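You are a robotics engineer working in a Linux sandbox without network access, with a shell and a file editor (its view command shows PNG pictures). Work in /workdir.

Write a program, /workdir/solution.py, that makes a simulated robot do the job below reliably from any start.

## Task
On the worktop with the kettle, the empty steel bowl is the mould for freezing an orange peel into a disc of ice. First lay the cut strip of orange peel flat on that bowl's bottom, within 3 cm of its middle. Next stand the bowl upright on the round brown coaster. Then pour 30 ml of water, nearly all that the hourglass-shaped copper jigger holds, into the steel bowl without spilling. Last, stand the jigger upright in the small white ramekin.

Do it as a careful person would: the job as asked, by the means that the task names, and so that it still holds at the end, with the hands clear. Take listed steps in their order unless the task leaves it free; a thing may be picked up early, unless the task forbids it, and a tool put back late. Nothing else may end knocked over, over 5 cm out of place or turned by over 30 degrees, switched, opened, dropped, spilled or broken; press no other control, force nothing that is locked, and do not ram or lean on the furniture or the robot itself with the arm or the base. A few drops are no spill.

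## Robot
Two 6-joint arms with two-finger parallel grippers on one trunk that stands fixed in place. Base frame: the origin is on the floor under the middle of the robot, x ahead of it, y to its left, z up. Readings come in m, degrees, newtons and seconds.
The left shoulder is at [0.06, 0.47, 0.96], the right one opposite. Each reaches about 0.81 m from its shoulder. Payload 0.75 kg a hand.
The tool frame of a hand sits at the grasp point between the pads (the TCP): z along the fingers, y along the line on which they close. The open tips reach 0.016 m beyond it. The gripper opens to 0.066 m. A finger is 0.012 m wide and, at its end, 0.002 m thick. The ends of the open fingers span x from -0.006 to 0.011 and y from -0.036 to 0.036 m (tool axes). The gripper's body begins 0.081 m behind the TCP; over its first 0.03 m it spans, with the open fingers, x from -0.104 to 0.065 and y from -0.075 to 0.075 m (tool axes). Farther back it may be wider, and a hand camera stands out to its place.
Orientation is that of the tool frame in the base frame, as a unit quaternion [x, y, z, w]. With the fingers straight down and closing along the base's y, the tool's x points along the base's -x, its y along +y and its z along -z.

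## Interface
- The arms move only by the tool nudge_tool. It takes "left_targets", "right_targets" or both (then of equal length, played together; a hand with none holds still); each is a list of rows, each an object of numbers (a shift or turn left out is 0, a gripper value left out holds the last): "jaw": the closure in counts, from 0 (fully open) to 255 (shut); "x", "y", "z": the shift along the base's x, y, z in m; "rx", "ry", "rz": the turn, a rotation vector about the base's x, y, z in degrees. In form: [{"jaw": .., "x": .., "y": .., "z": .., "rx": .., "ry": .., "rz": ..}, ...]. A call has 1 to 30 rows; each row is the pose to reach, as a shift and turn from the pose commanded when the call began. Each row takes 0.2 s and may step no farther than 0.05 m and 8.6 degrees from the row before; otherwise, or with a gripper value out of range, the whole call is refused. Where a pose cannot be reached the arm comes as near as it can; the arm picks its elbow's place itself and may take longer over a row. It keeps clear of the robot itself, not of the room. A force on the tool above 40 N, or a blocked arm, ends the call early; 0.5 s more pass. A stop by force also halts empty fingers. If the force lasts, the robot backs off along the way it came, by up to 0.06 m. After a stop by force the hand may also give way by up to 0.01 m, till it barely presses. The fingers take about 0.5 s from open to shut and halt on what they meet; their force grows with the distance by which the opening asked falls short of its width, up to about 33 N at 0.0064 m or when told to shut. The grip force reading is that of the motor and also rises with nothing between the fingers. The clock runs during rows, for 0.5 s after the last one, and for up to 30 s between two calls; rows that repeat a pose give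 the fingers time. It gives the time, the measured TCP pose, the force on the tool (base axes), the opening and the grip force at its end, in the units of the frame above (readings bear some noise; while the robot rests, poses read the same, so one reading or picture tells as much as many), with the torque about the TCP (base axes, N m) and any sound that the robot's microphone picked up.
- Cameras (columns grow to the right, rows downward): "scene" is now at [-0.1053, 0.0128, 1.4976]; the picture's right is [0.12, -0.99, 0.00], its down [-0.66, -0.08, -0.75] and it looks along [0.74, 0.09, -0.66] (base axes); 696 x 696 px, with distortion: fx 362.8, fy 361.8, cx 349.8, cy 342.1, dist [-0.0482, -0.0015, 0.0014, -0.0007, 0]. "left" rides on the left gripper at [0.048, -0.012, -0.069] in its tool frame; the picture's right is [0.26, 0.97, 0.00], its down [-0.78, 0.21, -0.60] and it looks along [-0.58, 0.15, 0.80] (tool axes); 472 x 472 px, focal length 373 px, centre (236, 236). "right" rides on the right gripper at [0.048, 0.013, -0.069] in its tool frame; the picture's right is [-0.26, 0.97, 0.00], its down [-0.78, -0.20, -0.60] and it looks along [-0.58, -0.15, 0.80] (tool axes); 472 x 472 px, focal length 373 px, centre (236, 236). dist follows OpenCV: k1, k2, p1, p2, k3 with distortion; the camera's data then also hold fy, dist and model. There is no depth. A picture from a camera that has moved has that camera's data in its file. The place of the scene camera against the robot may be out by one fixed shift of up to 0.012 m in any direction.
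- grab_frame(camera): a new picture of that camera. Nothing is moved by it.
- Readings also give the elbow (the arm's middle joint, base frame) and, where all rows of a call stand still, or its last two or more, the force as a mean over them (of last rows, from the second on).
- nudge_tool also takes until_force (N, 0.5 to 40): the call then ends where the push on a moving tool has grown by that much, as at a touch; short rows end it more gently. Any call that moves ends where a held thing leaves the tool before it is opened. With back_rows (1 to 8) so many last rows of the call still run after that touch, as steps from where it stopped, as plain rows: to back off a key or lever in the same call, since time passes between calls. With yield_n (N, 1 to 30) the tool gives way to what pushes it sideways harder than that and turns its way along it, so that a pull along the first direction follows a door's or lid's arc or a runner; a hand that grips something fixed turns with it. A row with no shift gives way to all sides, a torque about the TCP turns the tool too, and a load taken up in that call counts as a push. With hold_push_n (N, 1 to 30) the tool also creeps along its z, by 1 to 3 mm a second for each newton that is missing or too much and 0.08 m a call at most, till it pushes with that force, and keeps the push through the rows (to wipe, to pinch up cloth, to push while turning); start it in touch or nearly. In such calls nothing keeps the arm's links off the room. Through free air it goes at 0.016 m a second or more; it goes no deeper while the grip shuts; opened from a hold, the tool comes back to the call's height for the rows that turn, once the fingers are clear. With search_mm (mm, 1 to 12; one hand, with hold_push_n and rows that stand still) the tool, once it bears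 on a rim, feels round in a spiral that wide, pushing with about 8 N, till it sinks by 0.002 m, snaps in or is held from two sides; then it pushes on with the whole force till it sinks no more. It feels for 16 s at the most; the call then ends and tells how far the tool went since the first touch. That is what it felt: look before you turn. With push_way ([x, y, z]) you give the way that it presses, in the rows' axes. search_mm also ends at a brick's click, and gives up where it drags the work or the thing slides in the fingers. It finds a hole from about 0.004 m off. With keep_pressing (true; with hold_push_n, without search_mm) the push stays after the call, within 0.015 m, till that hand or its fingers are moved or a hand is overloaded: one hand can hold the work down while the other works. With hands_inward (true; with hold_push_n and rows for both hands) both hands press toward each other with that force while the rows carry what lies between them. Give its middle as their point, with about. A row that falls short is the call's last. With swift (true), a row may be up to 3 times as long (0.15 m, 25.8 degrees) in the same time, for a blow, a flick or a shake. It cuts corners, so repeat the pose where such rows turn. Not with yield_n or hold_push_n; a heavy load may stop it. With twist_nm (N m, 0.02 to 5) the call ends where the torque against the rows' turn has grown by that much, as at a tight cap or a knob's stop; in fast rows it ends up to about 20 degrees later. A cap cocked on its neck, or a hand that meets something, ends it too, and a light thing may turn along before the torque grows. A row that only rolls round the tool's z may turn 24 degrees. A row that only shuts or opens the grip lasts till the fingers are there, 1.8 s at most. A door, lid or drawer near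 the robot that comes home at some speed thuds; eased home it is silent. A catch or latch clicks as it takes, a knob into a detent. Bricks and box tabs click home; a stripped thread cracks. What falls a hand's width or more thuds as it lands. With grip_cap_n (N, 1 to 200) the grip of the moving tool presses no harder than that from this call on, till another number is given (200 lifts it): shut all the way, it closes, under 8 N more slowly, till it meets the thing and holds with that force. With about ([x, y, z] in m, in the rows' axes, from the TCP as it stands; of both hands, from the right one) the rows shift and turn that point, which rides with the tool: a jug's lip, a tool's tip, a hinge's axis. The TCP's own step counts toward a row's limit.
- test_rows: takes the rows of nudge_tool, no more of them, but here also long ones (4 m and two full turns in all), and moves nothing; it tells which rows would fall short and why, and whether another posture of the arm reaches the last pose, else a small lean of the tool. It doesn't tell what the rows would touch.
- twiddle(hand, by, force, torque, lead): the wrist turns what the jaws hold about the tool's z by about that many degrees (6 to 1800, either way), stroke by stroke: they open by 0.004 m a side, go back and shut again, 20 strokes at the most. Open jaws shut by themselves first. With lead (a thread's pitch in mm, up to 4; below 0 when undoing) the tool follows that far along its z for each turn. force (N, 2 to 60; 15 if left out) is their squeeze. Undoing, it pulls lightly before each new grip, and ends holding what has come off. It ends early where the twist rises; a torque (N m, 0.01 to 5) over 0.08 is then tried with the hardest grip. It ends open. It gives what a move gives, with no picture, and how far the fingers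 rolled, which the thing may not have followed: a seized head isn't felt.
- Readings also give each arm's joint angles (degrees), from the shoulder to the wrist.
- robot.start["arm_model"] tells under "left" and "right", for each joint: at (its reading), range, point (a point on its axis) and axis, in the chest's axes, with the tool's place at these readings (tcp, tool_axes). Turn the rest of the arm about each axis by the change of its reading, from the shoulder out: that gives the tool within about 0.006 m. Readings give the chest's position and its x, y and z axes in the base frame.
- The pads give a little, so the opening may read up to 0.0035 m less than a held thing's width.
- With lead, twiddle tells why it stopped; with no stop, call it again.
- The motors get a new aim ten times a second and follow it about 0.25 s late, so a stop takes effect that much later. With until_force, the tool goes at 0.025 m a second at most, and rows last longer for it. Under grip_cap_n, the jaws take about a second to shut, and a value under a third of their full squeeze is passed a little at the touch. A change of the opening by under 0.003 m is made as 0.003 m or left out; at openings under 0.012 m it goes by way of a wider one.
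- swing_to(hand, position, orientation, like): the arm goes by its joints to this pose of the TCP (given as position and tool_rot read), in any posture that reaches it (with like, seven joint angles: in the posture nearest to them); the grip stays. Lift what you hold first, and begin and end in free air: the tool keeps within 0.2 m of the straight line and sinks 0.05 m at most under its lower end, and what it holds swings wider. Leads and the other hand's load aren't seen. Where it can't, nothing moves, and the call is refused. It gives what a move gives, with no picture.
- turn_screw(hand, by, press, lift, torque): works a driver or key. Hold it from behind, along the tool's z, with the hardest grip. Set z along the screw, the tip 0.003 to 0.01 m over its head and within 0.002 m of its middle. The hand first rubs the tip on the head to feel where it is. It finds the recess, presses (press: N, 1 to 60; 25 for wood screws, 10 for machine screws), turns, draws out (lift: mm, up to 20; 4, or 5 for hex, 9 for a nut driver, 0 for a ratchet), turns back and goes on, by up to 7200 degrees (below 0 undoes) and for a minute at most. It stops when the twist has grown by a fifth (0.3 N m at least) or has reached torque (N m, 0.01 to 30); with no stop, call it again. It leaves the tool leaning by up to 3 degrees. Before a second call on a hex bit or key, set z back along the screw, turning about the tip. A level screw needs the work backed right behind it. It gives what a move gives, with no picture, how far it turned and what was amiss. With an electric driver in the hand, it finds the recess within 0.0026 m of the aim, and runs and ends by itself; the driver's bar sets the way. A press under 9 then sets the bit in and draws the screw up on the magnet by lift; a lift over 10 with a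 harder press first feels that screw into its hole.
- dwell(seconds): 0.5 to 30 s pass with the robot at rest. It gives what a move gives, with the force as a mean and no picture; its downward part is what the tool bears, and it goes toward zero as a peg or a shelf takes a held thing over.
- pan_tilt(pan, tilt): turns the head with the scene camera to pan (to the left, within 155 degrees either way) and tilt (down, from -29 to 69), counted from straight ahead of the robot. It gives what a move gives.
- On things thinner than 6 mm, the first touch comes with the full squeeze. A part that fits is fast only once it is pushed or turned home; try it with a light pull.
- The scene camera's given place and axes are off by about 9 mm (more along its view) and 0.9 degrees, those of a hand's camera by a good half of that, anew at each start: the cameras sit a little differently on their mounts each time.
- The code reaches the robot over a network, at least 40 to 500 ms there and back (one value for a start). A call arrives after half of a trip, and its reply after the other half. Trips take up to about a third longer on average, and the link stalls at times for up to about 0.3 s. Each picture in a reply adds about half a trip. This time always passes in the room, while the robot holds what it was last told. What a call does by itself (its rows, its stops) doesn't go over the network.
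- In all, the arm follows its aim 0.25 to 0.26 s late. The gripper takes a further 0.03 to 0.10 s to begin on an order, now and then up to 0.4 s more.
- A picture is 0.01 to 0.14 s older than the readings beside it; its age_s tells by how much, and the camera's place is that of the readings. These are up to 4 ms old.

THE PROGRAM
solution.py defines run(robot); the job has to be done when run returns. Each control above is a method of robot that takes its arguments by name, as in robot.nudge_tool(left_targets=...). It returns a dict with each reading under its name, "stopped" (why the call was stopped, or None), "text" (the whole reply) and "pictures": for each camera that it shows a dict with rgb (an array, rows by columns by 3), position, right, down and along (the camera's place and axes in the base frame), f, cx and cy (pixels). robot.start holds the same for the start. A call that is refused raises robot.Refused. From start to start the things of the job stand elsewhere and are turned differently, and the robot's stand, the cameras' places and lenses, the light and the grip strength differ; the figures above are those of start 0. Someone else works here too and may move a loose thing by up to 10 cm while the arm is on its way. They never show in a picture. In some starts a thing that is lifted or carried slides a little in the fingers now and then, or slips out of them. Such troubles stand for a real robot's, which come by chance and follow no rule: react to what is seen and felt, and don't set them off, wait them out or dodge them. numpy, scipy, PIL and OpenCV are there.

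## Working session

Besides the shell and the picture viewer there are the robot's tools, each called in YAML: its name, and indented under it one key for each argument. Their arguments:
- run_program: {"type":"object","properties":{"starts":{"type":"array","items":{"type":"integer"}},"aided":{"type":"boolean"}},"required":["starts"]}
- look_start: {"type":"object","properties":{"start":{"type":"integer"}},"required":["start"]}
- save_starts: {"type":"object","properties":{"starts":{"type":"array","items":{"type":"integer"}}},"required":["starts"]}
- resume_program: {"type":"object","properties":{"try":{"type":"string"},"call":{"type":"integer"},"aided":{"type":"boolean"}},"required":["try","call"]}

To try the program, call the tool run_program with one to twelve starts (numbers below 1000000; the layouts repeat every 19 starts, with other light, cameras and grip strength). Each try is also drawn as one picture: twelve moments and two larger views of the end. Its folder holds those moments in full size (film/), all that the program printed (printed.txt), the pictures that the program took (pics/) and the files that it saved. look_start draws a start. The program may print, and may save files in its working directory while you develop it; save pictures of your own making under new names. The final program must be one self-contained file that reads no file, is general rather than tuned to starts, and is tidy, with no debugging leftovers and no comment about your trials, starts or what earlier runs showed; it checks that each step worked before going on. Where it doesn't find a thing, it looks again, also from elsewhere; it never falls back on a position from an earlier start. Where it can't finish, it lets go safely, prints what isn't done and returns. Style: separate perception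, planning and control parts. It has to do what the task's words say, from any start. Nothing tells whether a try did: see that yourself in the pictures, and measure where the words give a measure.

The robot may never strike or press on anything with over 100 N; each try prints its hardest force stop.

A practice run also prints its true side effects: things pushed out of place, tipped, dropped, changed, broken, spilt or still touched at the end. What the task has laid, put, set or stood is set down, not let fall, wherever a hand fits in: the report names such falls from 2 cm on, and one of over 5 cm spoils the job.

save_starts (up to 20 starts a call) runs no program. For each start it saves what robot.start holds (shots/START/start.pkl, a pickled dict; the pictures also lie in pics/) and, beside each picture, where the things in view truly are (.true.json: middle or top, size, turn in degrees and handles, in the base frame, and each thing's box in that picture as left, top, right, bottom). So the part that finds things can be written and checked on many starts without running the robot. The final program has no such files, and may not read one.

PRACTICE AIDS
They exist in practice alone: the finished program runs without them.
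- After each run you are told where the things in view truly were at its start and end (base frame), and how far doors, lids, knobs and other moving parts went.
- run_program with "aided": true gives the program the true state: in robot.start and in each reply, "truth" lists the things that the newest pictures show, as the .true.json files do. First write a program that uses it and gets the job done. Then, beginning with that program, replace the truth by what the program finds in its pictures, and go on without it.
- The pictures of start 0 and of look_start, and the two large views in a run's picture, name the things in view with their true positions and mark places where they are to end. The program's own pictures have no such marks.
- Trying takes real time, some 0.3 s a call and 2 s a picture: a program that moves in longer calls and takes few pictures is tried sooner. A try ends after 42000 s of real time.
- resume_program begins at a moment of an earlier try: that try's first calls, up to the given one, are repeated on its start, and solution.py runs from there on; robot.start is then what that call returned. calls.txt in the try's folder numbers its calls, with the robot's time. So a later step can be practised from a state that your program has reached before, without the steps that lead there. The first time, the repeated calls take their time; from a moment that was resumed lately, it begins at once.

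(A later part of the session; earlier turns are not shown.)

run_program:
  starts: [31,50,69,88,107,126,145,164,183,202,221,240]
  aided: true

```text
start 31: the program ran to its end; ended at 163 s after 104 calls; force stops 0; side effects: jigger is still touched; picture: runs/040_start31/film.png
truly, at the start (base frame, m): orange peel middle [0.38, 0.13, 0.914]; steel cube bowl middle [0.509, 0.331, 0.938], turned 123.0 degrees; coaster middle [0.45, 0.088, 0.913], turned 53.0 degrees; tall copper jigger middle [0.367, -0.17, 0.971], turned -31.0 degrees; ramekin middle [0.573, -0.107, 0.933], turned 0.0 degrees; kettle switch middle [0.549, -0.453, 0.948], turned to 0.0 degrees (shut 0.0, open 14.0); kettle lid middle [0.623, -0.371, 1.125], turned to -0.0 degrees (shut 0.0, open 82.0); kettle middle [0.632, -0.398, 1.024], turned -70.0 degrees; kettle base middle [0.621, -0.368, 0.921], turned -70.0 degrees
truly, at the end (base frame, m): orange peel middle [0.38, 0.13, 0.914]; steel cube bowl middle [0.456, 0.089, 0.944], turned 93.0 degrees; tall copper jigger middle [0.39, 0.114, 1.064], turned -14.0 degrees; ramekin middle [0.573, -0.107, 0.933], turned 0.0 degrees; top sink run drawer middle [0.524, 0.155, 0.787], slid to 0.0 (shut 0.0, open 0.475); orange middle [0.711, 0.003, 0.953]; white fruit bowl middle [0.757, -0.015, 0.934], turned -90.0 degrees; orange middle [0.756, -0.061, 0.953]; second sink run drawer middle [0.524, 0.155, 0.641], slid to 0.0 (shut 0.0, open 0.475); orange middle [0.804, 0.001, 0.953]
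truly, parts that move: kettle switch turns from 0 (shut) to 14 (open) degrees: 0 at the start, 0 to 0 on the way, 0 at the end; kettle lid turns from 0 (shut) to 82 (open) degrees: -0 at the start, -0 to -0 on the way, -0 at the end; top sink run drawer slides from 0 (shut) to 475 (open) mm: 0 at the start, 0 to 0 on the way, 0 at the end; second sink run drawer slides from 0 (shut) to 475 (open) mm: 0 at the start, 0 to 0 on the way, 0 at the end
variant {'peel': None}

start 50: the program ran to its end; ended at 168 s after 135 calls; force stops 0; side effects: spilled 8 ml or g; jigger is still touched; something was spilt; picture: runs/040_start50/film.png
truly, at the start (base frame, m): orange peel middle [0.38, 0.13, 0.914]; steel cube bowl middle [0.509, 0.331, 0.938], turned 123.0 degrees; coaster middle [0.45, 0.088, 0.913], turned 53.0 degrees; tall copper jigger middle [0.367, -0.17, 0.971], turned -31.0 degrees; ramekin middle [0.573, -0.107, 0.933], turned 0.0 degrees; kettle switch middle [0.549, -0.453, 0.948], turned to 0.0 degrees (shut 0.0, open 14.0); kettle lid middle [0.623, -0.371, 1.125], turned to -0.0 degrees (shut 0.0, open 82.0); kettle middle [0.632, -0.398, 1.024], turned -70.0 degrees; kettle base middle [0.621, -0.368, 0.921], turned -70.0 degrees
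truly, at the end (base frame, m): orange peel middle [0.449, 0.087, 0.924]; steel cube bowl middle [0.45, 0.087, 0.944], turned 95.0 degrees; tall copper jigger middle [0.381, 0.11, 1.062], turned -16.0 degrees; ramekin middle [0.573, -0.107, 0.933], turned 0.0 degrees; top sink run drawer middle [0.524, 0.155, 0.787], slid to 0.0 (shut 0.0, open 0.475); orange middle [0.711, 0.003, 0.953]; white fruit bowl middle [0.757, -0.015, 0.934], turned -90.0 degrees; orange middle [0.756, -0.061, 0.953]; second sink run drawer middle [0.524, 0.155, 0.641], slid to 0.0 (shut 0.0, open 0.475)
truly, parts that move: kettle switch turns from 0 (shut) to 14 (open) degrees: 0 at the start, 0 to 0 on the way, 0 at the end; kettle lid turns from 0 (shut) to 82 (open) degrees: -0 at the start, -0 to -0 on the way, -0 at the end; top sink run drawer slides from 0 (shut) to 475 (open) mm: 0 at the start, 0 to 0 on the way, 0 at the end; second sink run drawer slides from 0 (shut) to 475 (open) mm: 0 at the start, 0 to 0 on the way, 0 at the end
variant {'secs': 1.4, 'hold': 3}

start 69: the program ran to its end; ended at 207 s after 149 calls; force stops 0; side effects: jigger tipped; jigger is still touched; picture: runs/040_start69/film.png
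truly, at the start (base frame, m): orange peel middle [0.38, 0.13, 0.914]; steel cube bowl middle [0.509, 0.331, 0.938], turned 123.0 degrees; coaster middle [0.45, 0.088, 0.913], turned 53.0 degrees; tall copper jigger middle [0.367, -0.17, 0.971], turned -31.0 degrees; ramekin middle [0.573, -0.107, 0.933], turned 0.0 degrees; kettle switch middle [0.549, -0.453, 0.948], turned to 0.0 degrees (shut 0.0, open 14.0); kettle lid middle [0.623, -0.371, 1.125], turned to -0.0 degrees (shut 0.0, open 82.0); kettle middle [0.632, -0.398, 1.024], turned -70.0 degrees; kettle base middle [0.621, -0.368, 0.921], turned -70.0 degrees
truly, at the end (base frame, m): orange peel middle [0.455, 0.088, 0.924]; steel cube bowl middle [0.454, 0.087, 0.944], turned 93.0 degrees; tall copper jigger middle [0.337, 0.125, 1.007], turned -9.0 degrees; ramekin middle [0.573, -0.107, 0.933], turned 0.0 degrees; top sink run drawer middle [0.524, 0.155, 0.787], slid to 0.0 (shut 0.0, open 0.475); orange middle [0.711, 0.003, 0.953]; second sink run drawer middle [0.524, 0.155, 0.641], slid to 0.0 (shut 0.0, open 0.475); white fruit bowl middle [0.757, -0.015, 0.934], turned -90.0 degrees
truly, parts that move: kettle switch turns from 0 (shut) to 14 (open) degrees: 0 at the start, 0 to 0 on the way, 0 at the end; kettle lid turns from 0 (shut) to 82 (open) degrees: -0 at the start, -0 to -0 on the way, -0 at the end; top sink run drawer slides from 0 (shut) to 475 (open) mm: 0 at the start, 0 to 0 on the way, 0 at the end; second sink run drawer slides from 0 (shut) to 475 (open) mm: 0 at the start, 0 to 0 on the way, 0 at the end
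variant {'s': -0.057}

start 88: the program ran to its end; ended at 185 s after 143 calls; force stops 0; side effects: jigger is still touched; picture: runs/040_start88/film.png
truly, at the start (base frame, m): orange peel middle [0.38, 0.13, 0.914]; steel cube bowl middle [0.509, 0.331, 0.938], turned 123.0 degrees; coaster middle [0.45, 0.088, 0.913], turned 53.0 degrees; tall copper jigger middle [0.367, -0.17, 0.971], turned -31.0 degrees; ramekin middle [0.573, -0.107, 0.933], turned 0.0 degrees; kettle switch middle [0.549, -0.453, 0.948], turned to 0.0 degrees (shut 0.0, open 14.0); kettle lid middle [0.623, -0.371, 1.125], turned to -0.0 degrees (shut 0.0, open 82.0); kettle middle [0.632, -0.398, 1.024], turned -70.0 degrees; kettle base middle [0.621, -0.368, 0.921], turned -70.0 degrees
truly, at the end (base frame, m): orange peel middle [0.448, 0.09, 0.924]; steel cube bowl middle [0.448, 0.088, 0.944], turned 94.0 degrees; tall copper jigger middle [0.337, 0.124, 1.015], turned -16.0 degrees; ramekin middle [0.573, -0.107, 0.933], turned 0.0 degrees; top sink run drawer middle [0.524, 0.155, 0.787], slid to 0.0 (shut 0.0, open 0.475); orange middle [0.711, 0.003, 0.953]; second sink run drawer middle [0.524, 0.155, 0.641], slid to 0.0 (shut 0.0, open 0.475)
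truly, parts that move: kettle switch turns from 0 (shut) to 14 (open) degrees: 0 at the start, 0 to 0 on the way, 0 at the end; kettle lid turns from 0 (shut) to 82 (open) degrees: -0 at the start, -0 to -0 on the way, -0 at the end; top sink run drawer slides from 0 (shut) to 475 (open) mm: 0 at the start, 0 to 0 on the way, 0 at the end; second sink run drawer slides from 0 (shut) to 475 (open) mm: 0 at the start, 0 to 0 on the way, 0 at the end
variant {'s': -0.06, 'secs': 1.4, 'hold': 3}

start 107: the program ran to its end; ended at 215 s after 143 calls; force stops 0; side effects: jigger is still touched; picture: runs/040_start107/film.png
truly, at the start (base frame, m): orange peel middle [0.38, 0.13, 0.914]; steel cube bowl middle [0.509, 0.331, 0.938], turned 123.0 degrees; coaster middle [0.45, 0.088, 0.913], turned 53.0 degrees; tall copper jigger middle [0.367, -0.17, 0.971], turned -31.0 degrees; ramekin middle [0.573, -0.107, 0.933], turned 0.0 degrees; kettle switch middle [0.549, -0.453, 0.948], turned to 0.0 degrees (shut 0.0, open 14.0); kettle lid middle [0.623, -0.371, 1.125], turned to -0.0 degrees (shut 0.0, open 82.0); kettle middle [0.632, -0.398, 1.024], turned -70.0 degrees; kettle base middle [0.621, -0.368, 0.921], turned -70.0 degrees
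truly, at the end (base frame, m): orange peel middle [0.451, 0.089, 0.924]; steel cube bowl middle [0.449, 0.087, 0.944], turned 95.0 degrees; tall copper jigger middle [0.424, 0.099, 1.043], turned -13.0 degrees; ramekin middle [0.573, -0.107, 0.933], turned 0.0 degrees; top sink run drawer middle [0.524, 0.155, 0.787], slid to 0.0 (shut 0.0, open 0.475); orange middle [0.711, 0.003, 0.953]; white fruit bowl middle [0.757, -0.015, 0.934], turned -90.0 degrees; orange middle [0.756, -0.061, 0.953]; orange middle [0.804, 0.001, 0.953]; second sink run drawer middle [0.524, 0.155, 0.641], slid to 0.0 (shut 0.0, open 0.475)
truly, parts that move: kettle switch turns from 0 (shut) to 14 (open) degrees: 0 at the start, 0 to 0 on the way, 0 at the end; kettle lid turns from 0 (shut) to 82 (open) degrees: -0 at the start, -0 to -0 on the way, -0 at the end; top sink run drawer slides from 0 (shut) to 475 (open) mm: 0 at the start, 0 to 0 on the way, 0 at the end; second sink run drawer slides from 0 (shut) to 475 (open) mm: 0 at the start, 0 to 0 on the way, 0 at the end
variant {'s': 0.03}

start 126: the program ran to its end; ended at 199 s after 136 calls; force stops 0; side effects: jigger is still touched; picture: runs/040_start126/film.png
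truly, at the start (base frame, m): orange peel middle [0.38, 0.13, 0.914]; steel cube bowl middle [0.509, 0.331, 0.938], turned 123.0 degrees; coaster middle [0.45, 0.088, 0.913], turned 53.0 degrees; tall copper jigger middle [0.367, -0.17, 0.971], turned -31.0 degrees; ramekin middle [0.573, -0.107, 0.933], turned 0.0 degrees; kettle switch middle [0.549, -0.453, 0.948], turned to 0.0 degrees (shut 0.0, open 14.0); kettle lid middle [0.623, -0.371, 1.125], turned to -0.0 degrees (shut 0.0, open 82.0); kettle middle [0.632, -0.398, 1.024], turned -70.0 degrees; kettle base middle [0.621, -0.368, 0.921], turned -70.0 degrees; top sink run drawer middle [0.524, 0.155, 0.787], slid to 0.0 (shut 0.0, open 0.475)
truly, at the end (base frame, m): orange peel middle [0.451, 0.086, 0.924]; steel cube bowl middle [0.449, 0.086, 0.944], turned 95.0 degrees; tall copper jigger middle [0.384, 0.111, 1.064], turned -15.0 degrees; ramekin middle [0.573, -0.107, 0.933], turned 0.0 degrees; top sink run drawer middle [0.524, 0.155, 0.787], slid to 0.0 (shut 0.0, open 0.475); orange middle [0.711, 0.003, 0.953]; white fruit bowl middle [0.757, -0.015, 0.934], turned -90.0 degrees; orange middle [0.756, -0.061, 0.953]; second sink run drawer middle [0.524, 0.155, 0.641], slid to 0.0 (shut 0.0, open 0.475); orange middle [0.804, 0.001, 0.953]
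truly, parts that move: kettle switch turns from 0 (shut) to 14 (open) degrees: 0 at the start, 0 to 0 on the way, 0 at the end; kettle lid turns from 0 (shut) to 82 (open) degrees: -0 at the start, -0 to -0 on the way, -0 at the end; top sink run drawer slides from 0 (shut) to 475 (open) mm: 0 at the start, 0 to 0 on the way, 0 at the end; second sink run drawer slides from 0 (shut) to 475 (open) mm: 0 at the start, 0 to 0 on the way, 0 at the end
variant {}

start 145: the program ran to its end; ended at 128 s after 94 calls; force stops 0; side effects: jigger is still touched; picture: runs/040_start145/film.png
truly, at the start (base frame, m): orange peel middle [0.38, 0.13, 0.914]; steel cube bowl middle [0.509, 0.331, 0.938], turned 123.0 degrees; coaster middle [0.45, 0.088, 0.913], turned 53.0 degrees; tall copper jigger middle [0.367, -0.17, 0.971], turned -31.0 degrees; ramekin middle [0.573, -0.107, 0.933], turned 0.0 degrees; kettle switch middle [0.549, -0.453, 0.948], turned to 0.0 degrees (shut 0.0, open 14.0); kettle lid middle [0.623, -0.371, 1.125], turned to -0.0 degrees (shut 0.0, open 82.0); kettle middle [0.632, -0.398, 1.024], turned -70.0 degrees; kettle base middle [0.621, -0.368, 0.921], turned -70.0 degrees
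truly, at the end (base frame, m): orange peel middle [0.38, 0.13, 0.914]; steel cube bowl middle [0.453, 0.088, 0.944], turned 94.0 degrees; tall copper jigger middle [0.389, 0.112, 1.064], turned -12.0 degrees; ramekin middle [0.573, -0.107, 0.933], turned 0.0 degrees; top sink run drawer middle [0.524, 0.155, 0.787], slid to 0.0 (shut 0.0, open 0.475); orange middle [0.711, 0.003, 0.953]; white fruit bowl middle [0.757, -0.015, 0.934], turned -90.0 degrees; orange middle [0.756, -0.061, 0.953]; second sink run drawer middle [0.524, 0.155, 0.641], slid to 0.0 (shut 0.0, open 0.475); orange middle [0.804, 0.001, 0.953]
truly, parts that move: kettle switch turns from 0 (shut) to 14 (open) degrees: 0 at the start, 0 to 0 on the way, 0 at the end; kettle lid turns from 0 (shut) to 82 (open) degrees: -0 at the start, -0 to -0 on the way, -0 at the end; top sink run drawer slides from 0 (shut) to 475 (open) mm: 0 at the start, 0 to 0 on the way, 0 at the end; second sink run drawer slides from 0 (shut) to 475 (open) mm: 0 at the start, 0 to 0 on the way, 0 at the end
variant {'peel': None}

start 164: the program ran to its end; ended at 184 s after 144 calls; force stops 0; side effects: spilled 13 ml or g; jigger is still touched; something was spilt; picture: runs/040_start164/film.png
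truly, at the start (base frame, m): orange peel middle [0.38, 0.13, 0.914]; steel cube bowl middle [0.509, 0.331, 0.938], turned 123.0 degrees; coaster middle [0.45, 0.088, 0.913], turned 53.0 degrees; tall copper jigger middle [0.367, -0.17, 0.971], turned -31.0 degrees; ramekin middle [0.573, -0.107, 0.933], turned 0.0 degrees; kettle switch middle [0.549, -0.453, 0.948], turned to 0.0 degrees (shut 0.0, open 14.0); kettle lid middle [0.623, -0.371, 1.125], turned to -0.0 degrees (shut 0.0, open 82.0); kettle middle [0.632, -0.398, 1.024], turned -70.0 degrees; kettle base middle [0.621, -0.368, 0.921], turned -70.0 degrees
truly, at the end (base frame, m): orange peel middle [0.461, 0.08, 0.924]; steel cube bowl middle [0.45, 0.088, 0.944], turned 95.0 degrees; tall copper jigger middle [0.384, 0.114, 1.061], turned -15.0 degrees; ramekin middle [0.573, -0.107, 0.933], turned 0.0 degrees; top sink run drawer middle [0.524, 0.155, 0.787], slid to 0.0 (shut 0.0, open 0.475); orange middle [0.711, 0.003, 0.953]; white fruit bowl middle [0.757, -0.015, 0.934], turned -90.0 degrees; orange middle [0.756, -0.061, 0.953]; second sink run drawer middle [0.524, 0.155, 0.641], slid to 0.0 (shut 0.0, open 0.475)
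truly, parts that move: kettle switch turns from 0 (shut) to 14 (open) degrees: 0 at the start, 0 to 0 on the way, 0 at the end; kettle lid turns from 0 (shut) to 82 (open) degrees: -0 at the start, -0 to -0 on the way, -0 at the end; top sink run drawer slides from 0 (shut) to 475 (open) mm: 0 at the start, 0 to 0 on the way, 0 at the end; second sink run drawer slides from 0 (shut) to 475 (open) mm: 0 at the start, 0 to 0 on the way, 0 at the end
variant {'secs': 1.4, 'hold': 3}

start 183: the program ran to its end; ended at 196 s after 146 calls; force stops 0; side effects: jigger tipped; jigger is still touched; picture: runs/040_start183/film.png
truly, at the start (base frame, m): orange peel middle [0.38, 0.13, 0.914]; steel cube bowl middle [0.509, 0.331, 0.938], turned 123.0 degrees; coaster middle [0.45, 0.088, 0.913], turned 53.0 degrees; tall copper jigger middle [0.367, -0.17, 0.971], turned -31.0 degrees; ramekin middle [0.573, -0.107, 0.933], turned 0.0 degrees; kettle switch middle [0.549, -0.453, 0.948], turned to 0.0 degrees (shut 0.0, open 14.0); kettle lid middle [0.623, -0.371, 1.125], turned to -0.0 degrees (shut 0.0, open 82.0); kettle middle [0.632, -0.398, 1.024], turned -70.0 degrees; kettle base middle [0.621, -0.368, 0.921], turned -70.0 degrees
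truly, at the end (base frame, m): orange peel middle [0.454, 0.094, 0.924]; steel cube bowl middle [0.454, 0.087, 0.944], turned 96.0 degrees; tall copper jigger middle [0.351, 0.122, 1.021], turned -9.0 degrees; ramekin middle [0.573, -0.107, 0.933], turned 0.0 degrees; top sink run drawer middle [0.524, 0.155, 0.787], slid to 0.0 (shut 0.0, open 0.475); orange middle [0.711, 0.003, 0.953]; second sink run drawer middle [0.524, 0.155, 0.641], slid to 0.0 (shut 0.0, open 0.475); white fruit bowl middle [0.757, -0.015, 0.934], turned -90.0 degrees
truly, parts that move: kettle switch turns from 0 (shut) to 14 (open) degrees: 0 at the start, 0 to 0 on the way, 0 at the end; kettle lid turns from 0 (shut) to 82 (open) degrees: -0 at the start, -0 to -0 on the way, -0 at the end; top sink run drawer slides from 0 (shut) to 475 (open) mm: 0 at the start, 0 to 0 on the way, 0 at the end; second sink run drawer slides from 0 (shut) to 475 (open) mm: 0 at the start, 0 to 0 on the way, 0 at the end; tap lever turns from 0 (shut) to 40 (open) degrees: 0 at the start, 0 to 0 on the way, 0 at the end
variant {'s': -0.057}

start 202: the program ran to its end; ended at 188 s after 133 calls; force stops 0; side effects: jigger is still touched; picture: runs/040_start202/film.png
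truly, at the start (base frame, m): orange peel middle [0.38, 0.13, 0.914]; steel cube bowl middle [0.509, 0.331, 0.938], turned 123.0 degrees; coaster middle [0.45, 0.088, 0.913], turned 53.0 degrees; tall copper jigger middle [0.367, -0.17, 0.971], turned -31.0 degrees; ramekin middle [0.573, -0.107, 0.933], turned 0.0 degrees; kettle switch middle [0.549, -0.453, 0.948], turned to 0.0 degrees (shut 0.0, open 14.0); kettle lid middle [0.623, -0.371, 1.125], turned to -0.0 degrees (shut 0.0, open 82.0); kettle middle [0.632, -0.398, 1.024], turned -70.0 degrees; kettle base middle [0.621, -0.368, 0.921], turned -70.0 degrees; top sink run drawer middle [0.524, 0.155, 0.787], slid to 0.0 (shut 0.0, open 0.475)
truly, at the end (base frame, m): orange peel middle [0.454, 0.089, 0.924]; steel cube bowl middle [0.456, 0.087, 0.944], turned 95.0 degrees; tall copper jigger middle [0.347, 0.124, 1.012], turned -15.0 degrees; ramekin middle [0.573, -0.107, 0.933], turned 0.0 degrees; top sink run drawer middle [0.524, 0.155, 0.787], slid to 0.0 (shut 0.0, open 0.475); orange middle [0.711, 0.003, 0.953]; second sink run drawer middle [0.524, 0.155, 0.641], slid to 0.0 (shut 0.0, open 0.475); white fruit bowl middle [0.757, -0.015, 0.934], turned -90.0 degrees
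truly, parts that move: kettle switch turns from 0 (shut) to 14 (open) degrees: 0 at the start, 0 to 0 on the way, 0 at the end; kettle lid turns from 0 (shut) to 82 (open) degrees: -0 at the start, -0 to -0 on the way, -0 at the end; top sink run drawer slides from 0 (shut) to 475 (open) mm: 0 at the start, 0 to 0 on the way, 0 at the end; second sink run drawer slides from 0 (shut) to 475 (open) mm: 0 at the start, 0 to 0 on the way, 0 at the end
variant {'s': -0.06, 'secs': 1.4, 'hold': 3}

start 221: the program ran to its end; ended at 194 s after 164 calls; force stops 0; side effects: jigger tipped; jigger is still touched; picture: runs/040_start221/film.png
truly, at the start (base frame, m): orange peel middle [0.38, 0.13, 0.914]; steel cube bowl middle [0.509, 0.331, 0.938], turned 123.0 degrees; coaster middle [0.45, 0.088, 0.913], turned 53.0 degrees; tall copper jigger middle [0.367, -0.17, 0.971], turned -31.0 degrees; ramekin middle [0.573, -0.107, 0.933], turned 0.0 degrees; kettle switch middle [0.549, -0.453, 0.948], turned to 0.0 degrees (shut 0.0, open 14.0); kettle lid middle [0.623, -0.371, 1.125], turned to -0.0 degrees (shut 0.0, open 82.0); kettle middle [0.632, -0.398, 1.024], turned -70.0 degrees; kettle base middle [0.621, -0.368, 0.921], turned -70.0 degrees
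truly, at the end (base frame, m): orange peel middle [0.445, 0.094, 0.924]; steel cube bowl middle [0.45, 0.087, 0.944], turned 98.0 degrees; tall copper jigger middle [0.426, 0.098, 1.044], turned -6.0 degrees; ramekin middle [0.573, -0.107, 0.933], turned 0.0 degrees; top sink run drawer middle [0.524, 0.155, 0.787], slid to 0.0 (shut 0.0, open 0.475); orange middle [0.711, 0.003, 0.953]; white fruit bowl middle [0.757, -0.015, 0.934], turned -90.0 degrees; orange middle [0.756, -0.061, 0.953]; orange middle [0.804, 0.001, 0.953]; second sink run drawer middle [0.524, 0.155, 0.641], slid to 0.0 (shut 0.0, open 0.475)
truly, parts that move: kettle switch turns from 0 (shut) to 14 (open) degrees: 0 at the start, 0 to 0 on the way, 0 at the end; kettle lid turns from 0 (shut) to 82 (open) degrees: -0 at the start, -0 to -0 on the way, -0 at the end; top sink run drawer slides from 0 (shut) to 475 (open) mm: 0 at the start, 0 to 0 on the way, 0 at the end; second sink run drawer slides from 0 (shut) to 475 (open) mm: 0 at the start, 0 to 0 on the way, 0 at the end
variant {'s': 0.03}

start 240: the program ran to its end; ended at 175 s after 138 calls; force stops 0; side effects: jigger is still touched; picture: runs/040_start240/film.png
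truly, at the start (base frame, m): orange peel middle [0.38, 0.13, 0.914]; steel cube bowl middle [0.509, 0.331, 0.938], turned 123.0 degrees; coaster middle [0.45, 0.088, 0.913], turned 53.0 degrees; tall copper jigger middle [0.367, -0.17, 0.971], turned -31.0 degrees; ramekin middle [0.573, -0.107, 0.933], turned 0.0 degrees; kettle switch middle [0.549, -0.453, 0.948], turned to 0.0 degrees (shut 0.0, open 14.0); kettle lid middle [0.623, -0.371, 1.125], turned to -0.0 degrees (shut 0.0, open 82.0); kettle middle [0.632, -0.398, 1.024], turned -70.0 degrees; kettle base middle [0.621, -0.368, 0.921], turned -70.0 degrees
truly, at the end (base frame, m): orange peel middle [0.45, 0.088, 0.924]; steel cube bowl middle [0.449, 0.088, 0.944], turned 94.0 degrees; tall copper jigger middle [0.383, 0.115, 1.065], turned -14.0 degrees; ramekin middle [0.573, -0.107, 0.933], turned 0.0 degrees; top sink run drawer middle [0.524, 0.155, 0.787], slid to 0.0 (shut 0.0, open 0.475); orange middle [0.711, 0.003, 0.953]; white fruit bowl middle [0.757, -0.015, 0.934], turned -90.0 degrees; orange middle [0.756, -0.061, 0.953]; second sink run drawer middle [0.524, 0.155, 0.641], slid to 0.0 (shut 0.0, open 0.475)
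truly, parts that move: kettle switch turns from 0 (shut) to 14 (open) degrees: 0 at the start, 0 to 0 on the way, 0 at the end; kettle lid turns from 0 (shut) to 82 (open) degrees: -0 at the start, -0 to -0 on the way, -0 at the end; top sink run drawer slides from 0 (shut) to 475 (open) mm: 0 at the start, 0 to 0 on the way, 0 at the end; second sink run drawer slides from 0 (shut) to 475 (open) mm: 0 at the start, 0 to 0 on the way, 0 at the end
variant {}
```

run_program:
  starts: [259,278,297,316,335,354,373,430,449,468,487,506]
  aided: true

```text
start 259: the program ran to its end; ended at 131 s after 96 calls; force stops 0; side effects: jigger is still touched; picture: runs/041_start259/film.png
truly, at the start (base frame, m): orange peel middle [0.38, 0.13, 0.914]; steel cube bowl middle [0.509, 0.331, 0.938], turned 123.0 degrees; coaster middle [0.45, 0.088, 0.913], turned 53.0 degrees; tall copper jigger middle [0.367, -0.17, 0.971], turned -31.0 degrees; ramekin middle [0.573, -0.107, 0.933], turned 0.0 degrees; kettle switch middle [0.549, -0.453, 0.948], turned to 0.0 degrees (shut 0.0, open 14.0); kettle lid middle [0.623, -0.371, 1.125], turned to -0.0 degrees (shut 0.0, open 82.0); kettle middle [0.632, -0.398, 1.024], turned -70.0 degrees; kettle base middle [0.621, -0.368, 0.921], turned -70.0 degrees
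truly, at the end (base frame, m): orange peel middle [0.38, 0.13, 0.914]; steel cube bowl middle [0.454, 0.089, 0.944], turned 95.0 degrees; tall copper jigger middle [0.388, 0.113, 1.063], turned -13.0 degrees; ramekin middle [0.573, -0.107, 0.933], turned 0.0 degrees; top sink run drawer middle [0.524, 0.155, 0.787], slid to 0.0 (shut 0.0, open 0.475); orange middle [0.711, 0.003, 0.953]; white fruit bowl middle [0.757, -0.015, 0.934], turned -90.0 degrees; orange middle [0.756, -0.061, 0.953]; second sink run drawer middle [0.524, 0.155, 0.641], slid to 0.0 (shut 0.0, open 0.475); orange middle [0.804, 0.001, 0.953]
truly, parts that move: kettle switch turns from 0 (shut) to 14 (open) degrees: 0 at the start, 0 to 0 on the way, 0 at the end; kettle lid turns from 0 (shut) to 82 (open) degrees: -0 at the start, -0 to -0 on the way, -0 at the end; top sink run drawer slides from 0 (shut) to 475 (open) mm: 0 at the start, 0 to 0 on the way, 0 at the end; second sink run drawer slides from 0 (shut) to 475 (open) mm: 0 at the start, 0 to 0 on the way, 0 at the end
variant {'peel': None}

start 278: the program ran to its end; ended at 183 s after 140 calls; force stops 0; side effects: jigger is still touched; picture: runs/041_start278/film.png
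truly, at the start (base frame, m): orange peel middle [0.38, 0.13, 0.914]; steel cube bowl middle [0.509, 0.331, 0.938], turned 123.0 degrees; coaster middle [0.45, 0.088, 0.913], turned 53.0 degrees; tall copper jigger middle [0.367, -0.17, 0.971], turned -31.0 degrees; ramekin middle [0.573, -0.107, 0.933], turned 0.0 degrees; kettle switch middle [0.549, -0.453, 0.948], turned to 0.0 degrees (shut 0.0, open 14.0); kettle lid middle [0.623, -0.371, 1.125], turned to -0.0 degrees (shut 0.0, open 82.0); kettle middle [0.632, -0.398, 1.024], turned -70.0 degrees; kettle base middle [0.621, -0.368, 0.921], turned -70.0 degrees
truly, at the end (base frame, m): orange peel middle [0.448, 0.085, 0.924]; steel cube bowl middle [0.448, 0.085, 0.944], turned 95.0 degrees; tall copper jigger middle [0.38, 0.111, 1.066], turned -12.0 degrees; ramekin middle [0.573, -0.107, 0.933], turned 0.0 degrees; top sink run drawer middle [0.524, 0.155, 0.787], slid to 0.0 (shut 0.0, open 0.475); orange middle [0.711, 0.003, 0.953]; white fruit bowl middle [0.757, -0.015, 0.934], turned -90.0 degrees; orange middle [0.756, -0.061, 0.953]; second sink run drawer middle [0.524, 0.155, 0.641], slid to 0.0 (shut 0.0, open 0.475)
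truly, parts that move: kettle switch turns from 0 (shut) to 14 (open) degrees: 0 at the start, 0 to 0 on the way, 0 at the end; kettle lid turns from 0 (shut) to 82 (open) degrees: -0 at the start, -0 to -0 on the way, -0 at the end; top sink run drawer slides from 0 (shut) to 475 (open) mm: 0 at the start, 0 to 0 on the way, 0 at the end; second sink run drawer slides from 0 (shut) to 475 (open) mm: 0 at the start, 0 to 0 on the way, 0 at the end
variant {'secs': 1.4, 'hold': 3}

start 297: the program ran to its end; ended at 196 s after 136 calls; force stops 0; side effects: jigger is still touched; picture: runs/041_start297/film.png
truly, at the start (base frame, m): orange peel middle [0.38, 0.13, 0.914]; steel cube bowl middle [0.509, 0.331, 0.938], turned 123.0 degrees; coaster middle [0.45, 0.088, 0.913], turned 53.0 degrees; tall copper jigger middle [0.367, -0.17, 0.971], turned -31.0 degrees; ramekin middle [0.573, -0.107, 0.933], turned 0.0 degrees; kettle switch middle [0.549, -0.453, 0.948], turned to 0.0 degrees (shut 0.0, open 14.0); kettle lid middle [0.623, -0.371, 1.125], turned to -0.0 degrees (shut 0.0, open 82.0); kettle middle [0.632, -0.398, 1.024], turned -70.0 degrees; kettle base middle [0.621, -0.368, 0.921], turned -70.0 degrees; top sink run drawer middle [0.524, 0.155, 0.787], slid to 0.0 (shut 0.0, open 0.475)
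truly, at the end (base frame, m): orange peel middle [0.452, 0.086, 0.924]; steel cube bowl middle [0.452, 0.087, 0.944], turned 96.0 degrees; tall copper jigger middle [0.344, 0.122, 1.017], turned -11.0 degrees; ramekin middle [0.573, -0.107, 0.933], turned 0.0 degrees; top sink run drawer middle [0.524, 0.155, 0.787], slid to 0.0 (shut 0.0, open 0.475); orange middle [0.711, 0.003, 0.953]; second sink run drawer middle [0.524, 0.155, 0.641], slid to 0.0 (shut 0.0, open 0.475); white fruit bowl middle [0.757, -0.015, 0.934], turned -90.0 degrees
truly, parts that move: kettle switch turns from 0 (shut) to 14 (open) degrees: 0 at the start, 0 to 0 on the way, 0 at the end; kettle lid turns from 0 (shut) to 82 (open) degrees: -0 at the start, -0 to -0 on the way, -0 at the end; top sink run drawer slides from 0 (shut) to 475 (open) mm: 0 at the start, 0 to 0 on the way, 0 at the end; second sink run drawer slides from 0 (shut) to 475 (open) mm: 0 at the start, 0 to 0 on the way, 0 at the end
variant {'s': -0.057}

start 316: the program ran to its end; ended at 172 s after 147 calls; force stops 0; side effects: jigger is still touched; picture: runs/041_start316/film.png
truly, at the start (base frame, m): orange peel middle [0.38, 0.13, 0.914]; steel cube bowl middle [0.509, 0.331, 0.938], turned 123.0 degrees; coaster middle [0.45, 0.088, 0.913], turned 53.0 degrees; tall copper jigger middle [0.367, -0.17, 0.971], turned -31.0 degrees; ramekin middle [0.573, -0.107, 0.933], turned 0.0 degrees; kettle switch middle [0.549, -0.453, 0.948], turned to 0.0 degrees (shut 0.0, open 14.0); kettle lid middle [0.623, -0.371, 1.125], turned to -0.0 degrees (shut 0.0, open 82.0); kettle middle [0.632, -0.398, 1.024], turned -70.0 degrees; kettle base middle [0.621, -0.368, 0.921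], turned -70.0 degrees; top sink run drawer middle [0.524, 0.155, 0.787], slid to 0.0 (shut 0.0, open 0.475)
truly, at the end (base frame, m): orange peel middle [0.45, 0.091, 0.924]; steel cube bowl middle [0.449, 0.087, 0.944], turned 99.0 degrees; tall copper jigger middle [0.34, 0.12, 1.012], turned -12.0 degrees; ramekin middle [0.573, -0.107, 0.933], turned 0.0 degrees; top sink run drawer middle [0.524, 0.155, 0.787], slid to 0.0 (shut 0.0, open 0.475); orange middle [0.711, 0.003, 0.953]; second sink run drawer middle [0.524, 0.155, 0.641], slid to 0.0 (shut 0.0, open 0.475); white fruit bowl middle [0.757, -0.015, 0.934], turned -90.0 degrees
truly, parts that move: kettle switch turns from 0 (shut) to 14 (open) degrees: 0 at the start, 0 to 0 on the way, 0 at the end; kettle lid turns from 0 (shut) to 82 (open) degrees: -0 at the start, -0 to -0 on the way, -0 at the end; top sink run drawer slides from 0 (shut) to 475 (open) mm: 0 at the start, 0 to 0 on the way, 0 at the end; second sink run drawer slides from 0 (shut) to 475 (open) mm: 0 at the start, 0 to 0 on the way, 0 at the end
variant {'s': -0.06, 'secs': 1.4, 'hold': 3}

start 335: the program ran to its end; ended at 170 s after 141 calls; force stops 0; side effects: jigger is still touched; picture: runs/041_start335/film.png
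truly, at the start (base frame, m): orange peel middle [0.38, 0.13, 0.914]; steel cube bowl middle [0.509, 0.331, 0.938], turned 123.0 degrees; coaster middle [0.45, 0.088, 0.913], turned 53.0 degrees; tall copper jigger middle [0.367, -0.17, 0.971], turned -31.0 degrees; ramekin middle [0.573, -0.107, 0.933], turned 0.0 degrees; kettle switch middle [0.549, -0.453, 0.948], turned to 0.0 degrees (shut 0.0, open 14.0); kettle lid middle [0.623, -0.371, 1.125], turned to -0.0 degrees (shut 0.0, open 82.0); kettle middle [0.632, -0.398, 1.024], turned -70.0 degrees; kettle base middle [0.621, -0.368, 0.921], turned -70.0 degrees
truly, at the end (base frame, m): orange peel middle [0.447, 0.09, 0.924]; steel cube bowl middle [0.449, 0.088, 0.944], turned 94.0 degrees; tall copper jigger middle [0.425, 0.098, 1.043], turned -16.0 degrees; ramekin middle [0.573, -0.107, 0.933], turned 0.0 degrees; top sink run drawer middle [0.524, 0.155, 0.787], slid to 0.0 (shut 0.0, open 0.475); orange middle [0.711, 0.003, 0.953]; white fruit bowl middle [0.757, -0.015, 0.934], turned -90.0 degrees; orange middle [0.756, -0.061, 0.953]; orange middle [0.804, 0.001, 0.953]; second sink run drawer middle [0.524, 0.155, 0.641], slid to 0.0 (shut 0.0, open 0.475)
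truly, parts that move: kettle switch turns from 0 (shut) to 14 (open) degrees: 0 at the start, 0 to 0 on the way, 0 at the end; kettle lid turns from 0 (shut) to 82 (open) degrees: -0 at the start, -0 to -0 on the way, -0 at the end; top sink run drawer slides from 0 (shut) to 475 (open) mm: 0 at the start, 0 to 0 on the way, 0 at the end; second sink run drawer slides from 0 (shut) to 475 (open) mm: 0 at the start, 0 to 0 on the way, 0 at the end
variant {'s': 0.03}

start 354: the program ran to its end; ended at 183 s after 141 calls; force stops 0; side effects: jigger is still touched; picture: runs/041_start354/film.png
truly, at the start (base frame, m): orange peel middle [0.38, 0.13, 0.914]; steel cube bowl middle [0.509, 0.331, 0.938], turned 123.0 degrees; coaster middle [0.45, 0.088, 0.913], turned 53.0 degrees; tall copper jigger middle [0.367, -0.17, 0.971], turned -31.0 degrees; ramekin middle [0.573, -0.107, 0.933], turned 0.0 degrees; kettle switch middle [0.549, -0.453, 0.948], turned to 0.0 degrees (shut 0.0, open 14.0); kettle lid middle [0.623, -0.371, 1.125], turned to -0.0 degrees (shut 0.0, open 82.0); kettle middle [0.632, -0.398, 1.024], turned -70.0 degrees; kettle base middle [0.621, -0.368, 0.921], turned -70.0 degrees
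truly, at the end (base frame, m): orange peel middle [0.448, 0.089, 0.924]; steel cube bowl middle [0.449, 0.088, 0.944], turned 95.0 degrees; tall copper jigger middle [0.383, 0.113, 1.064], turned -15.0 degrees; ramekin middle [0.573, -0.107, 0.933], turned 0.0 degrees; top sink run drawer middle [0.524, 0.155, 0.787], slid to 0.0 (shut 0.0, open 0.475); orange middle [0.711, 0.003, 0.953]; white fruit bowl middle [0.757, -0.015, 0.934], turned -90.0 degrees; orange middle [0.756, -0.061, 0.953]; second sink run drawer middle [0.524, 0.155, 0.641], slid to 0.0 (shut 0.0, open 0.475)
truly, parts that move: kettle switch turns from 0 (shut) to 14 (open) degrees: 0 at the start, 0 to 0 on the way, 0 at the end; kettle lid turns from 0 (shut) to 82 (open) degrees: -0 at the start, -0 to -0 on the way, -0 at the end; top sink run drawer slides from 0 (shut) to 475 (open) mm: 0 at the start, 0 to 0 on the way, 0 at the end; second sink run drawer slides from 0 (shut) to 475 (open) mm: 0 at the start, 0 to 0 on the way, 0 at the end
variant {}

start 373: the program ran to its end; ended at 134 s after 99 calls; force stops 0; side effects: jigger is still touched; picture: runs/041_start373/film.png
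truly, at the start (base frame, m): orange peel middle [0.38, 0.13, 0.914]; steel cube bowl middle [0.509, 0.331, 0.938], turned 123.0 degrees; coaster middle [0.45, 0.088, 0.913], turned 53.0 degrees; tall copper jigger middle [0.367, -0.17, 0.971], turned -31.0 degrees; ramekin middle [0.573, -0.107, 0.933], turned 0.0 degrees; kettle switch middle [0.549, -0.453, 0.948], turned to 0.0 degrees (shut 0.0, open 14.0); kettle lid middle [0.623, -0.371, 1.125], turned to -0.0 degrees (shut 0.0, open 82.0); kettle middle [0.632, -0.398, 1.024], turned -70.0 degrees; kettle base middle [0.621, -0.368, 0.921], turned -70.0 degrees; top sink run drawer middle [0.524, 0.155, 0.787], slid to 0.0 (shut 0.0, open 0.475)
truly, at the end (base frame, m): orange peel middle [0.38, 0.13, 0.914]; steel cube bowl middle [0.449, 0.087, 0.944], turned 95.0 degrees; tall copper jigger middle [0.383, 0.111, 1.067], turned -12.0 degrees; ramekin middle [0.573, -0.107, 0.933], turned 0.0 degrees; top sink run drawer middle [0.524, 0.155, 0.787], slid to 0.0 (shut 0.0, open 0.475); orange middle [0.711, 0.003, 0.953]; white fruit bowl middle [0.757, -0.015, 0.934], turned -90.0 degrees; orange middle [0.756, -0.061, 0.953]; second sink run drawer middle [0.524, 0.155, 0.641], slid to 0.0 (shut 0.0, open 0.475)
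truly, parts that move: kettle switch turns from 0 (shut) to 14 (open) degrees: 0 at the start, 0 to 0 on the way, 0 at the end; kettle lid turns from 0 (shut) to 82 (open) degrees: -0 at the start, -0 to -0 on the way, -0 at the end; top sink run drawer slides from 0 (shut) to 475 (open) mm: 0 at the start, 0 to 0 on the way, 0 at the end; second sink run drawer slides from 0 (shut) to 475 (open) mm: 0 at the start, 0 to 0 on the way, 0 at the end
variant {'peel': None}

start 430: the program ran to its end; ended at 186 s after 137 calls; force stops 0; side effects: jigger is still touched; picture: runs/041_start430/film.png
truly, at the start (base frame, m): orange peel middle [0.38, 0.13, 0.914]; steel cube bowl middle [0.509, 0.331, 0.938], turned 123.0 degrees; coaster middle [0.45, 0.088, 0.913], turned 53.0 degrees; tall copper jigger middle [0.367, -0.17, 0.971], turned -31.0 degrees; ramekin middle [0.573, -0.107, 0.933], turned 0.0 degrees; kettle switch middle [0.549, -0.453, 0.948], turned to 0.0 degrees (shut 0.0, open 14.0); kettle lid middle [0.623, -0.371, 1.125], turned to -0.0 degrees (shut 0.0, open 82.0); kettle middle [0.632, -0.398, 1.024], turned -70.0 degrees; kettle base middle [0.621, -0.368, 0.921], turned -70.0 degrees
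truly, at the end (base frame, m): orange peel middle [0.453, 0.085, 0.924]; steel cube bowl middle [0.451, 0.086, 0.944], turned 95.0 degrees; tall copper jigger middle [0.383, 0.112, 1.063], turned -14.0 degrees; ramekin middle [0.573, -0.107, 0.933], turned 0.0 degrees; top sink run drawer middle [0.524, 0.155, 0.787], slid to 0.0 (shut 0.0, open 0.475); orange middle [0.711, 0.003, 0.953]; white fruit bowl middle [0.757, -0.015, 0.934], turned -90.0 degrees; orange middle [0.756, -0.061, 0.953]; second sink run drawer middle [0.524, 0.155, 0.641], slid to 0.0 (shut 0.0, open 0.475)
truly, parts that move: kettle switch turns from 0 (shut) to 14 (open) degrees: 0 at the start, 0 to 0 on the way, 0 at the end; kettle lid turns from 0 (shut) to 82 (open) degrees: -0 at the start, -0 to -0 on the way, -0 at the end; top sink run drawer slides from 0 (shut) to 475 (open) mm: 0 at the start, 0 to 0 on the way, 0 at the end; second sink run drawer slides from 0 (shut) to 475 (open) mm: 0 at the start, 0 to 0 on the way, 0 at the end
variant {'secs': 1.4, 'hold': 3}

start 449: the program ran to its end; ended at 194 s after 148 calls; force stops 0; side effects: jigger is still touched; picture: runs/041_start449/film.png
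truly, at the start (base frame, m): orange peel middle [0.38, 0.13, 0.914]; steel cube bowl middle [0.509, 0.331, 0.938], turned 123.0 degrees; coaster middle [0.45, 0.088, 0.913], turned 53.0 degrees; tall copper jigger middle [0.367, -0.17, 0.971], turned -31.0 degrees; ramekin middle [0.573, -0.107, 0.933], turned 0.0 degrees; kettle switch middle [0.549, -0.453, 0.948], turned to 0.0 degrees (shut 0.0, open 14.0); kettle lid middle [0.623, -0.371, 1.125], turned to -0.0 degrees (shut 0.0, open 82.0); kettle middle [0.632, -0.398, 1.024], turned -70.0 degrees; kettle base middle [0.621, -0.368, 0.921], turned -70.0 degrees
truly, at the end (base frame, m): orange peel middle [0.453, 0.086, 0.924]; steel cube bowl middle [0.453, 0.085, 0.944], turned 94.0 degrees; tall copper jigger middle [0.346, 0.119, 1.017], turned -7.0 degrees; ramekin middle [0.573, -0.107, 0.933], turned 0.0 degrees; top sink run drawer middle [0.524, 0.155, 0.787], slid to 0.0 (shut 0.0, open 0.475); orange middle [0.711, 0.003, 0.953]; second sink run drawer middle [0.524, 0.155, 0.641], slid to 0.0 (shut 0.0, open 0.475); white fruit bowl middle [0.757, -0.015, 0.934], turned -90.0 degrees
truly, parts that move: kettle switch turns from 0 (shut) to 14 (open) degrees: 0 at the start, 0 to 0 on the way, 0 at the end; kettle lid turns from 0 (shut) to 82 (open) degrees: -0 at the start, -0 to -0 on the way, -0 at the end; top sink run drawer slides from 0 (shut) to 475 (open) mm: 0 at the start, 0 to 0 on the way, 0 at the end; second sink run drawer slides from 0 (shut) to 475 (open) mm: 0 at the start, 0 to 0 on the way, 0 at the end
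variant {'s': -0.057}

start 468: the program ran to its end; ended at 177 s after 145 calls; force stops 0; side effects: jigger is still touched; picture: runs/041_start468/film.png
truly, at the start (base frame, m): orange peel middle [0.38, 0.13, 0.914]; steel cube bowl middle [0.509, 0.331, 0.938], turned 123.0 degrees; coaster middle [0.45, 0.088, 0.913], turned 53.0 degrees; tall copper jigger middle [0.367, -0.17, 0.971], turned -31.0 degrees; ramekin middle [0.573, -0.107, 0.933], turned 0.0 degrees; kettle switch middle [0.549, -0.453, 0.948], turned to 0.0 degrees (shut 0.0, open 14.0); kettle lid middle [0.623, -0.371, 1.125], turned to -0.0 degrees (shut 0.0, open 82.0); kettle middle [0.632, -0.398, 1.024], turned -70.0 degrees; kettle base middle [0.621, -0.368, 0.921], turned -70.0 degrees; top sink run drawer middle [0.524, 0.155, 0.787], slid to 0.0 (shut 0.0, open 0.475)
truly, at the end (base frame, m): orange peel middle [0.452, 0.089, 0.924]; steel cube bowl middle [0.451, 0.089, 0.944], turned 95.0 degrees; tall copper jigger middle [0.34, 0.127, 1.013], turned -16.0 degrees; ramekin middle [0.573, -0.107, 0.933], turned 0.0 degrees; top sink run drawer middle [0.524, 0.155, 0.787], slid to 0.0 (shut 0.0, open 0.475); orange middle [0.711, 0.003, 0.953]; second sink run drawer middle [0.524, 0.155, 0.641], slid to 0.0 (shut 0.0, open 0.475)
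truly, parts that move: kettle switch turns from 0 (shut) to 14 (open) degrees: 0 at the start, 0 to 0 on the way, 0 at the end; kettle lid turns from 0 (shut) to 82 (open) degrees: -0 at the start, -0 to -0 on the way, -0 at the end; top sink run drawer slides from 0 (shut) to 475 (open) mm: 0 at the start, 0 to 0 on the way, 0 at the end; second sink run drawer slides from 0 (shut) to 475 (open) mm: 0 at the start, 0 to 0 on the way, 0 at the end
variant {'s': -0.06, 'secs': 1.4, 'hold': 3}

start 487: the program ran to its end; ended at 186 s after 150 calls; force stops 0; side effects: jigger is still touched; picture: runs/041_start487/film.png
truly, at the start (base frame, m): orange peel middle [0.38, 0.13, 0.914]; steel cube bowl middle [0.509, 0.331, 0.938], turned 123.0 degrees; coaster middle [0.45, 0.088, 0.913], turned 53.0 degrees; tall copper jigger middle [0.367, -0.17, 0.971], turned -31.0 degrees; ramekin middle [0.573, -0.107, 0.933], turned 0.0 degrees; kettle switch middle [0.549, -0.453, 0.948], turned to 0.0 degrees (shut 0.0, open 14.0); kettle lid middle [0.623, -0.371, 1.125], turned to -0.0 degrees (shut 0.0, open 82.0); kettle middle [0.632, -0.398, 1.024], turned -70.0 degrees; kettle base middle [0.621, -0.368, 0.921], turned -70.0 degrees
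truly, at the end (base frame, m): orange peel middle [0.451, 0.088, 0.924]; steel cube bowl middle [0.449, 0.088, 0.944], turned 94.0 degrees; tall copper jigger middle [0.429, 0.099, 1.052], turned -6.0 degrees; ramekin middle [0.573, -0.107, 0.933], turned 0.0 degrees; top sink run drawer middle [0.524, 0.155, 0.787], slid to 0.0 (shut 0.0, open 0.475); orange middle [0.711, 0.003, 0.953]; white fruit bowl middle [0.757, -0.015, 0.934], turned -90.0 degrees; orange middle [0.756, -0.061, 0.953]; orange middle [0.804, 0.001, 0.953]; second sink run drawer middle [0.524, 0.155, 0.641], slid to 0.0 (shut 0.0, open 0.475)
truly, parts that move: kettle switch turns from 0 (shut) to 14 (open) degrees: 0 at the start, 0 to 0 on the way, 0 at the end; kettle lid turns from 0 (shut) to 82 (open) degrees: -0 at the start, -0 to -0 on the way, -0 at the end; top sink run drawer slides from 0 (shut) to 475 (open) mm: 0 at the start, 0 to 0 on the way, 0 at the end; second sink run drawer slides from 0 (shut) to 475 (open) mm: 0 at the start, 0 to 0 on the way, 0 at the end
variant {'s': 0.03}

start 506: the program ran to its end; ended at 180 s after 152 calls; force stops 0; side effects: jigger is still touched; picture: runs/041_start506/film.png
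truly, at the start (base frame, m): orange peel middle [0.38, 0.13, 0.914]; steel cube bowl middle [0.509, 0.331, 0.938], turned 123.0 degrees; coaster middle [0.45, 0.088, 0.913], turned 53.0 degrees; tall copper jigger middle [0.367, -0.17, 0.971], turned -31.0 degrees; ramekin middle [0.573, -0.107, 0.933], turned 0.0 degrees; kettle switch middle [0.549, -0.453, 0.948], turned to 0.0 degrees (shut 0.0, open 14.0); kettle lid middle [0.623, -0.371, 1.125], turned to -0.0 degrees (shut 0.0, open 82.0); kettle middle [0.632, -0.398, 1.024], turned -70.0 degrees; kettle base middle [0.621, -0.368, 0.921], turned -70.0 degrees
truly, at the end (base frame, m): orange peel middle [0.449, 0.086, 0.924]; steel cube bowl middle [0.449, 0.086, 0.944], turned 94.0 degrees; tall copper jigger middle [0.384, 0.111, 1.06], turned -17.0 degrees; ramekin middle [0.573, -0.107, 0.933], turned 0.0 degrees; top sink run drawer middle [0.524, 0.155, 0.787], slid to 0.0 (shut 0.0, open 0.475); orange middle [0.711, 0.003, 0.953]; white fruit bowl middle [0.757, -0.015, 0.934], turned -90.0 degrees; orange middle [0.756, -0.061, 0.953]; second sink run drawer middle [0.524, 0.155, 0.641], slid to 0.0 (shut 0.0, open 0.475); orange middle [0.804, 0.001, 0.953]
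truly, parts that move: kettle switch turns from 0 (shut) to 14 (open) degrees: 0 at the start, 0 to 0 on the way, 0 at the end; kettle lid turns from 0 (shut) to 82 (open) degrees: -0 at the start, -0 to -0 on the way, -0 at the end; top sink run drawer slides from 0 (shut) to 475 (open) mm: 0 at the start, 0 to 0 on the way, 0 at the end; second sink run drawer slides from 0 (shut) to 475 (open) mm: 0 at the start, 0 to 0 on the way, 0 at the end
variant {}
```

```bash
cd /workdir; for d in runs/039_* runs/040_*; do echo $d $(head -1 $d/printed.txt) $(grep -h snap $d/dev.txt | awk '{printf "%s %s  ", $2, $4}'); done
```

```text
runs/039_*
runs/040_start107 variant {'s': 0.03} 198s] 1798937858.8 203s] 1798937932.5 211s] 1798938624.9 214s] 1798938851.1
runs/040_start126 variant {} 183s] 1798937771.4 188s] 1798937833.7 196s] 1798938516.2 199s] 1798938793.1
runs/040_start145 variant {'peel': None} 114s] 1798937078.5 118s] 1798937103.3 125s] 1798937332.7 128s] 1798937406.7
runs/040_start164 variant {'secs': 1.4, 'hold': 3} 172s] 1798937695.6 176s] 1798937752.9 181s] 1798938193.5 184s] 1798938524.9
runs/040_start183 variant {'s': -0.057} 180s] 1798938017.6 184s] 1798938085.6 192s] 1798938748.9 195s] 1798938975.8
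runs/040_start202 variant {'s': -0.06, 'secs': 1.4, 'hold': 3} 175s] 1798937721.7 180s] 1798937787.7 184s] 1798938185.6 187s] 1798938455.9
runs/040_start221 variant {'s': 0.03} 181s] 1798937856.4 185s] 1798937945.4 192s] 1798938761.0 194s] 1798938993.8
runs/040_start240 variant {} 161s] 1798937522.3 165s] 1798937579.4 173s] 1798938373.6 175s] 1798938837.8
runs/040_start31 variant {'peel': None} 146s] 1798937110.1 151s] 1798937151.8 160s] 1798937403.9 162s] 1798937489.3
runs/040_start50 variant {'secs': 1.4, 'hold': 3} 157s] 1798937542.4 161s] 1798937593.7 166s] 1798938027.6 168s] 1798938318.2
runs/040_start69 variant {'s': -0.057} 191s] 1798937813.6 196s] 1798937913.9 204s] 1798938605.9 207s] 1798938872.8
runs/040_start88 variant {'s': -0.06, 'secs': 1.4, 'hold': 3} 174s] 1798937838.4 178s] 1798937892.6 182s] 1798938293.8 185s] 1798938601.4head: cannot open 'runs/039_*/printed.txt' for reading: No such file or directory
grep: runs/039_*/dev.txt: No such file or directory
```

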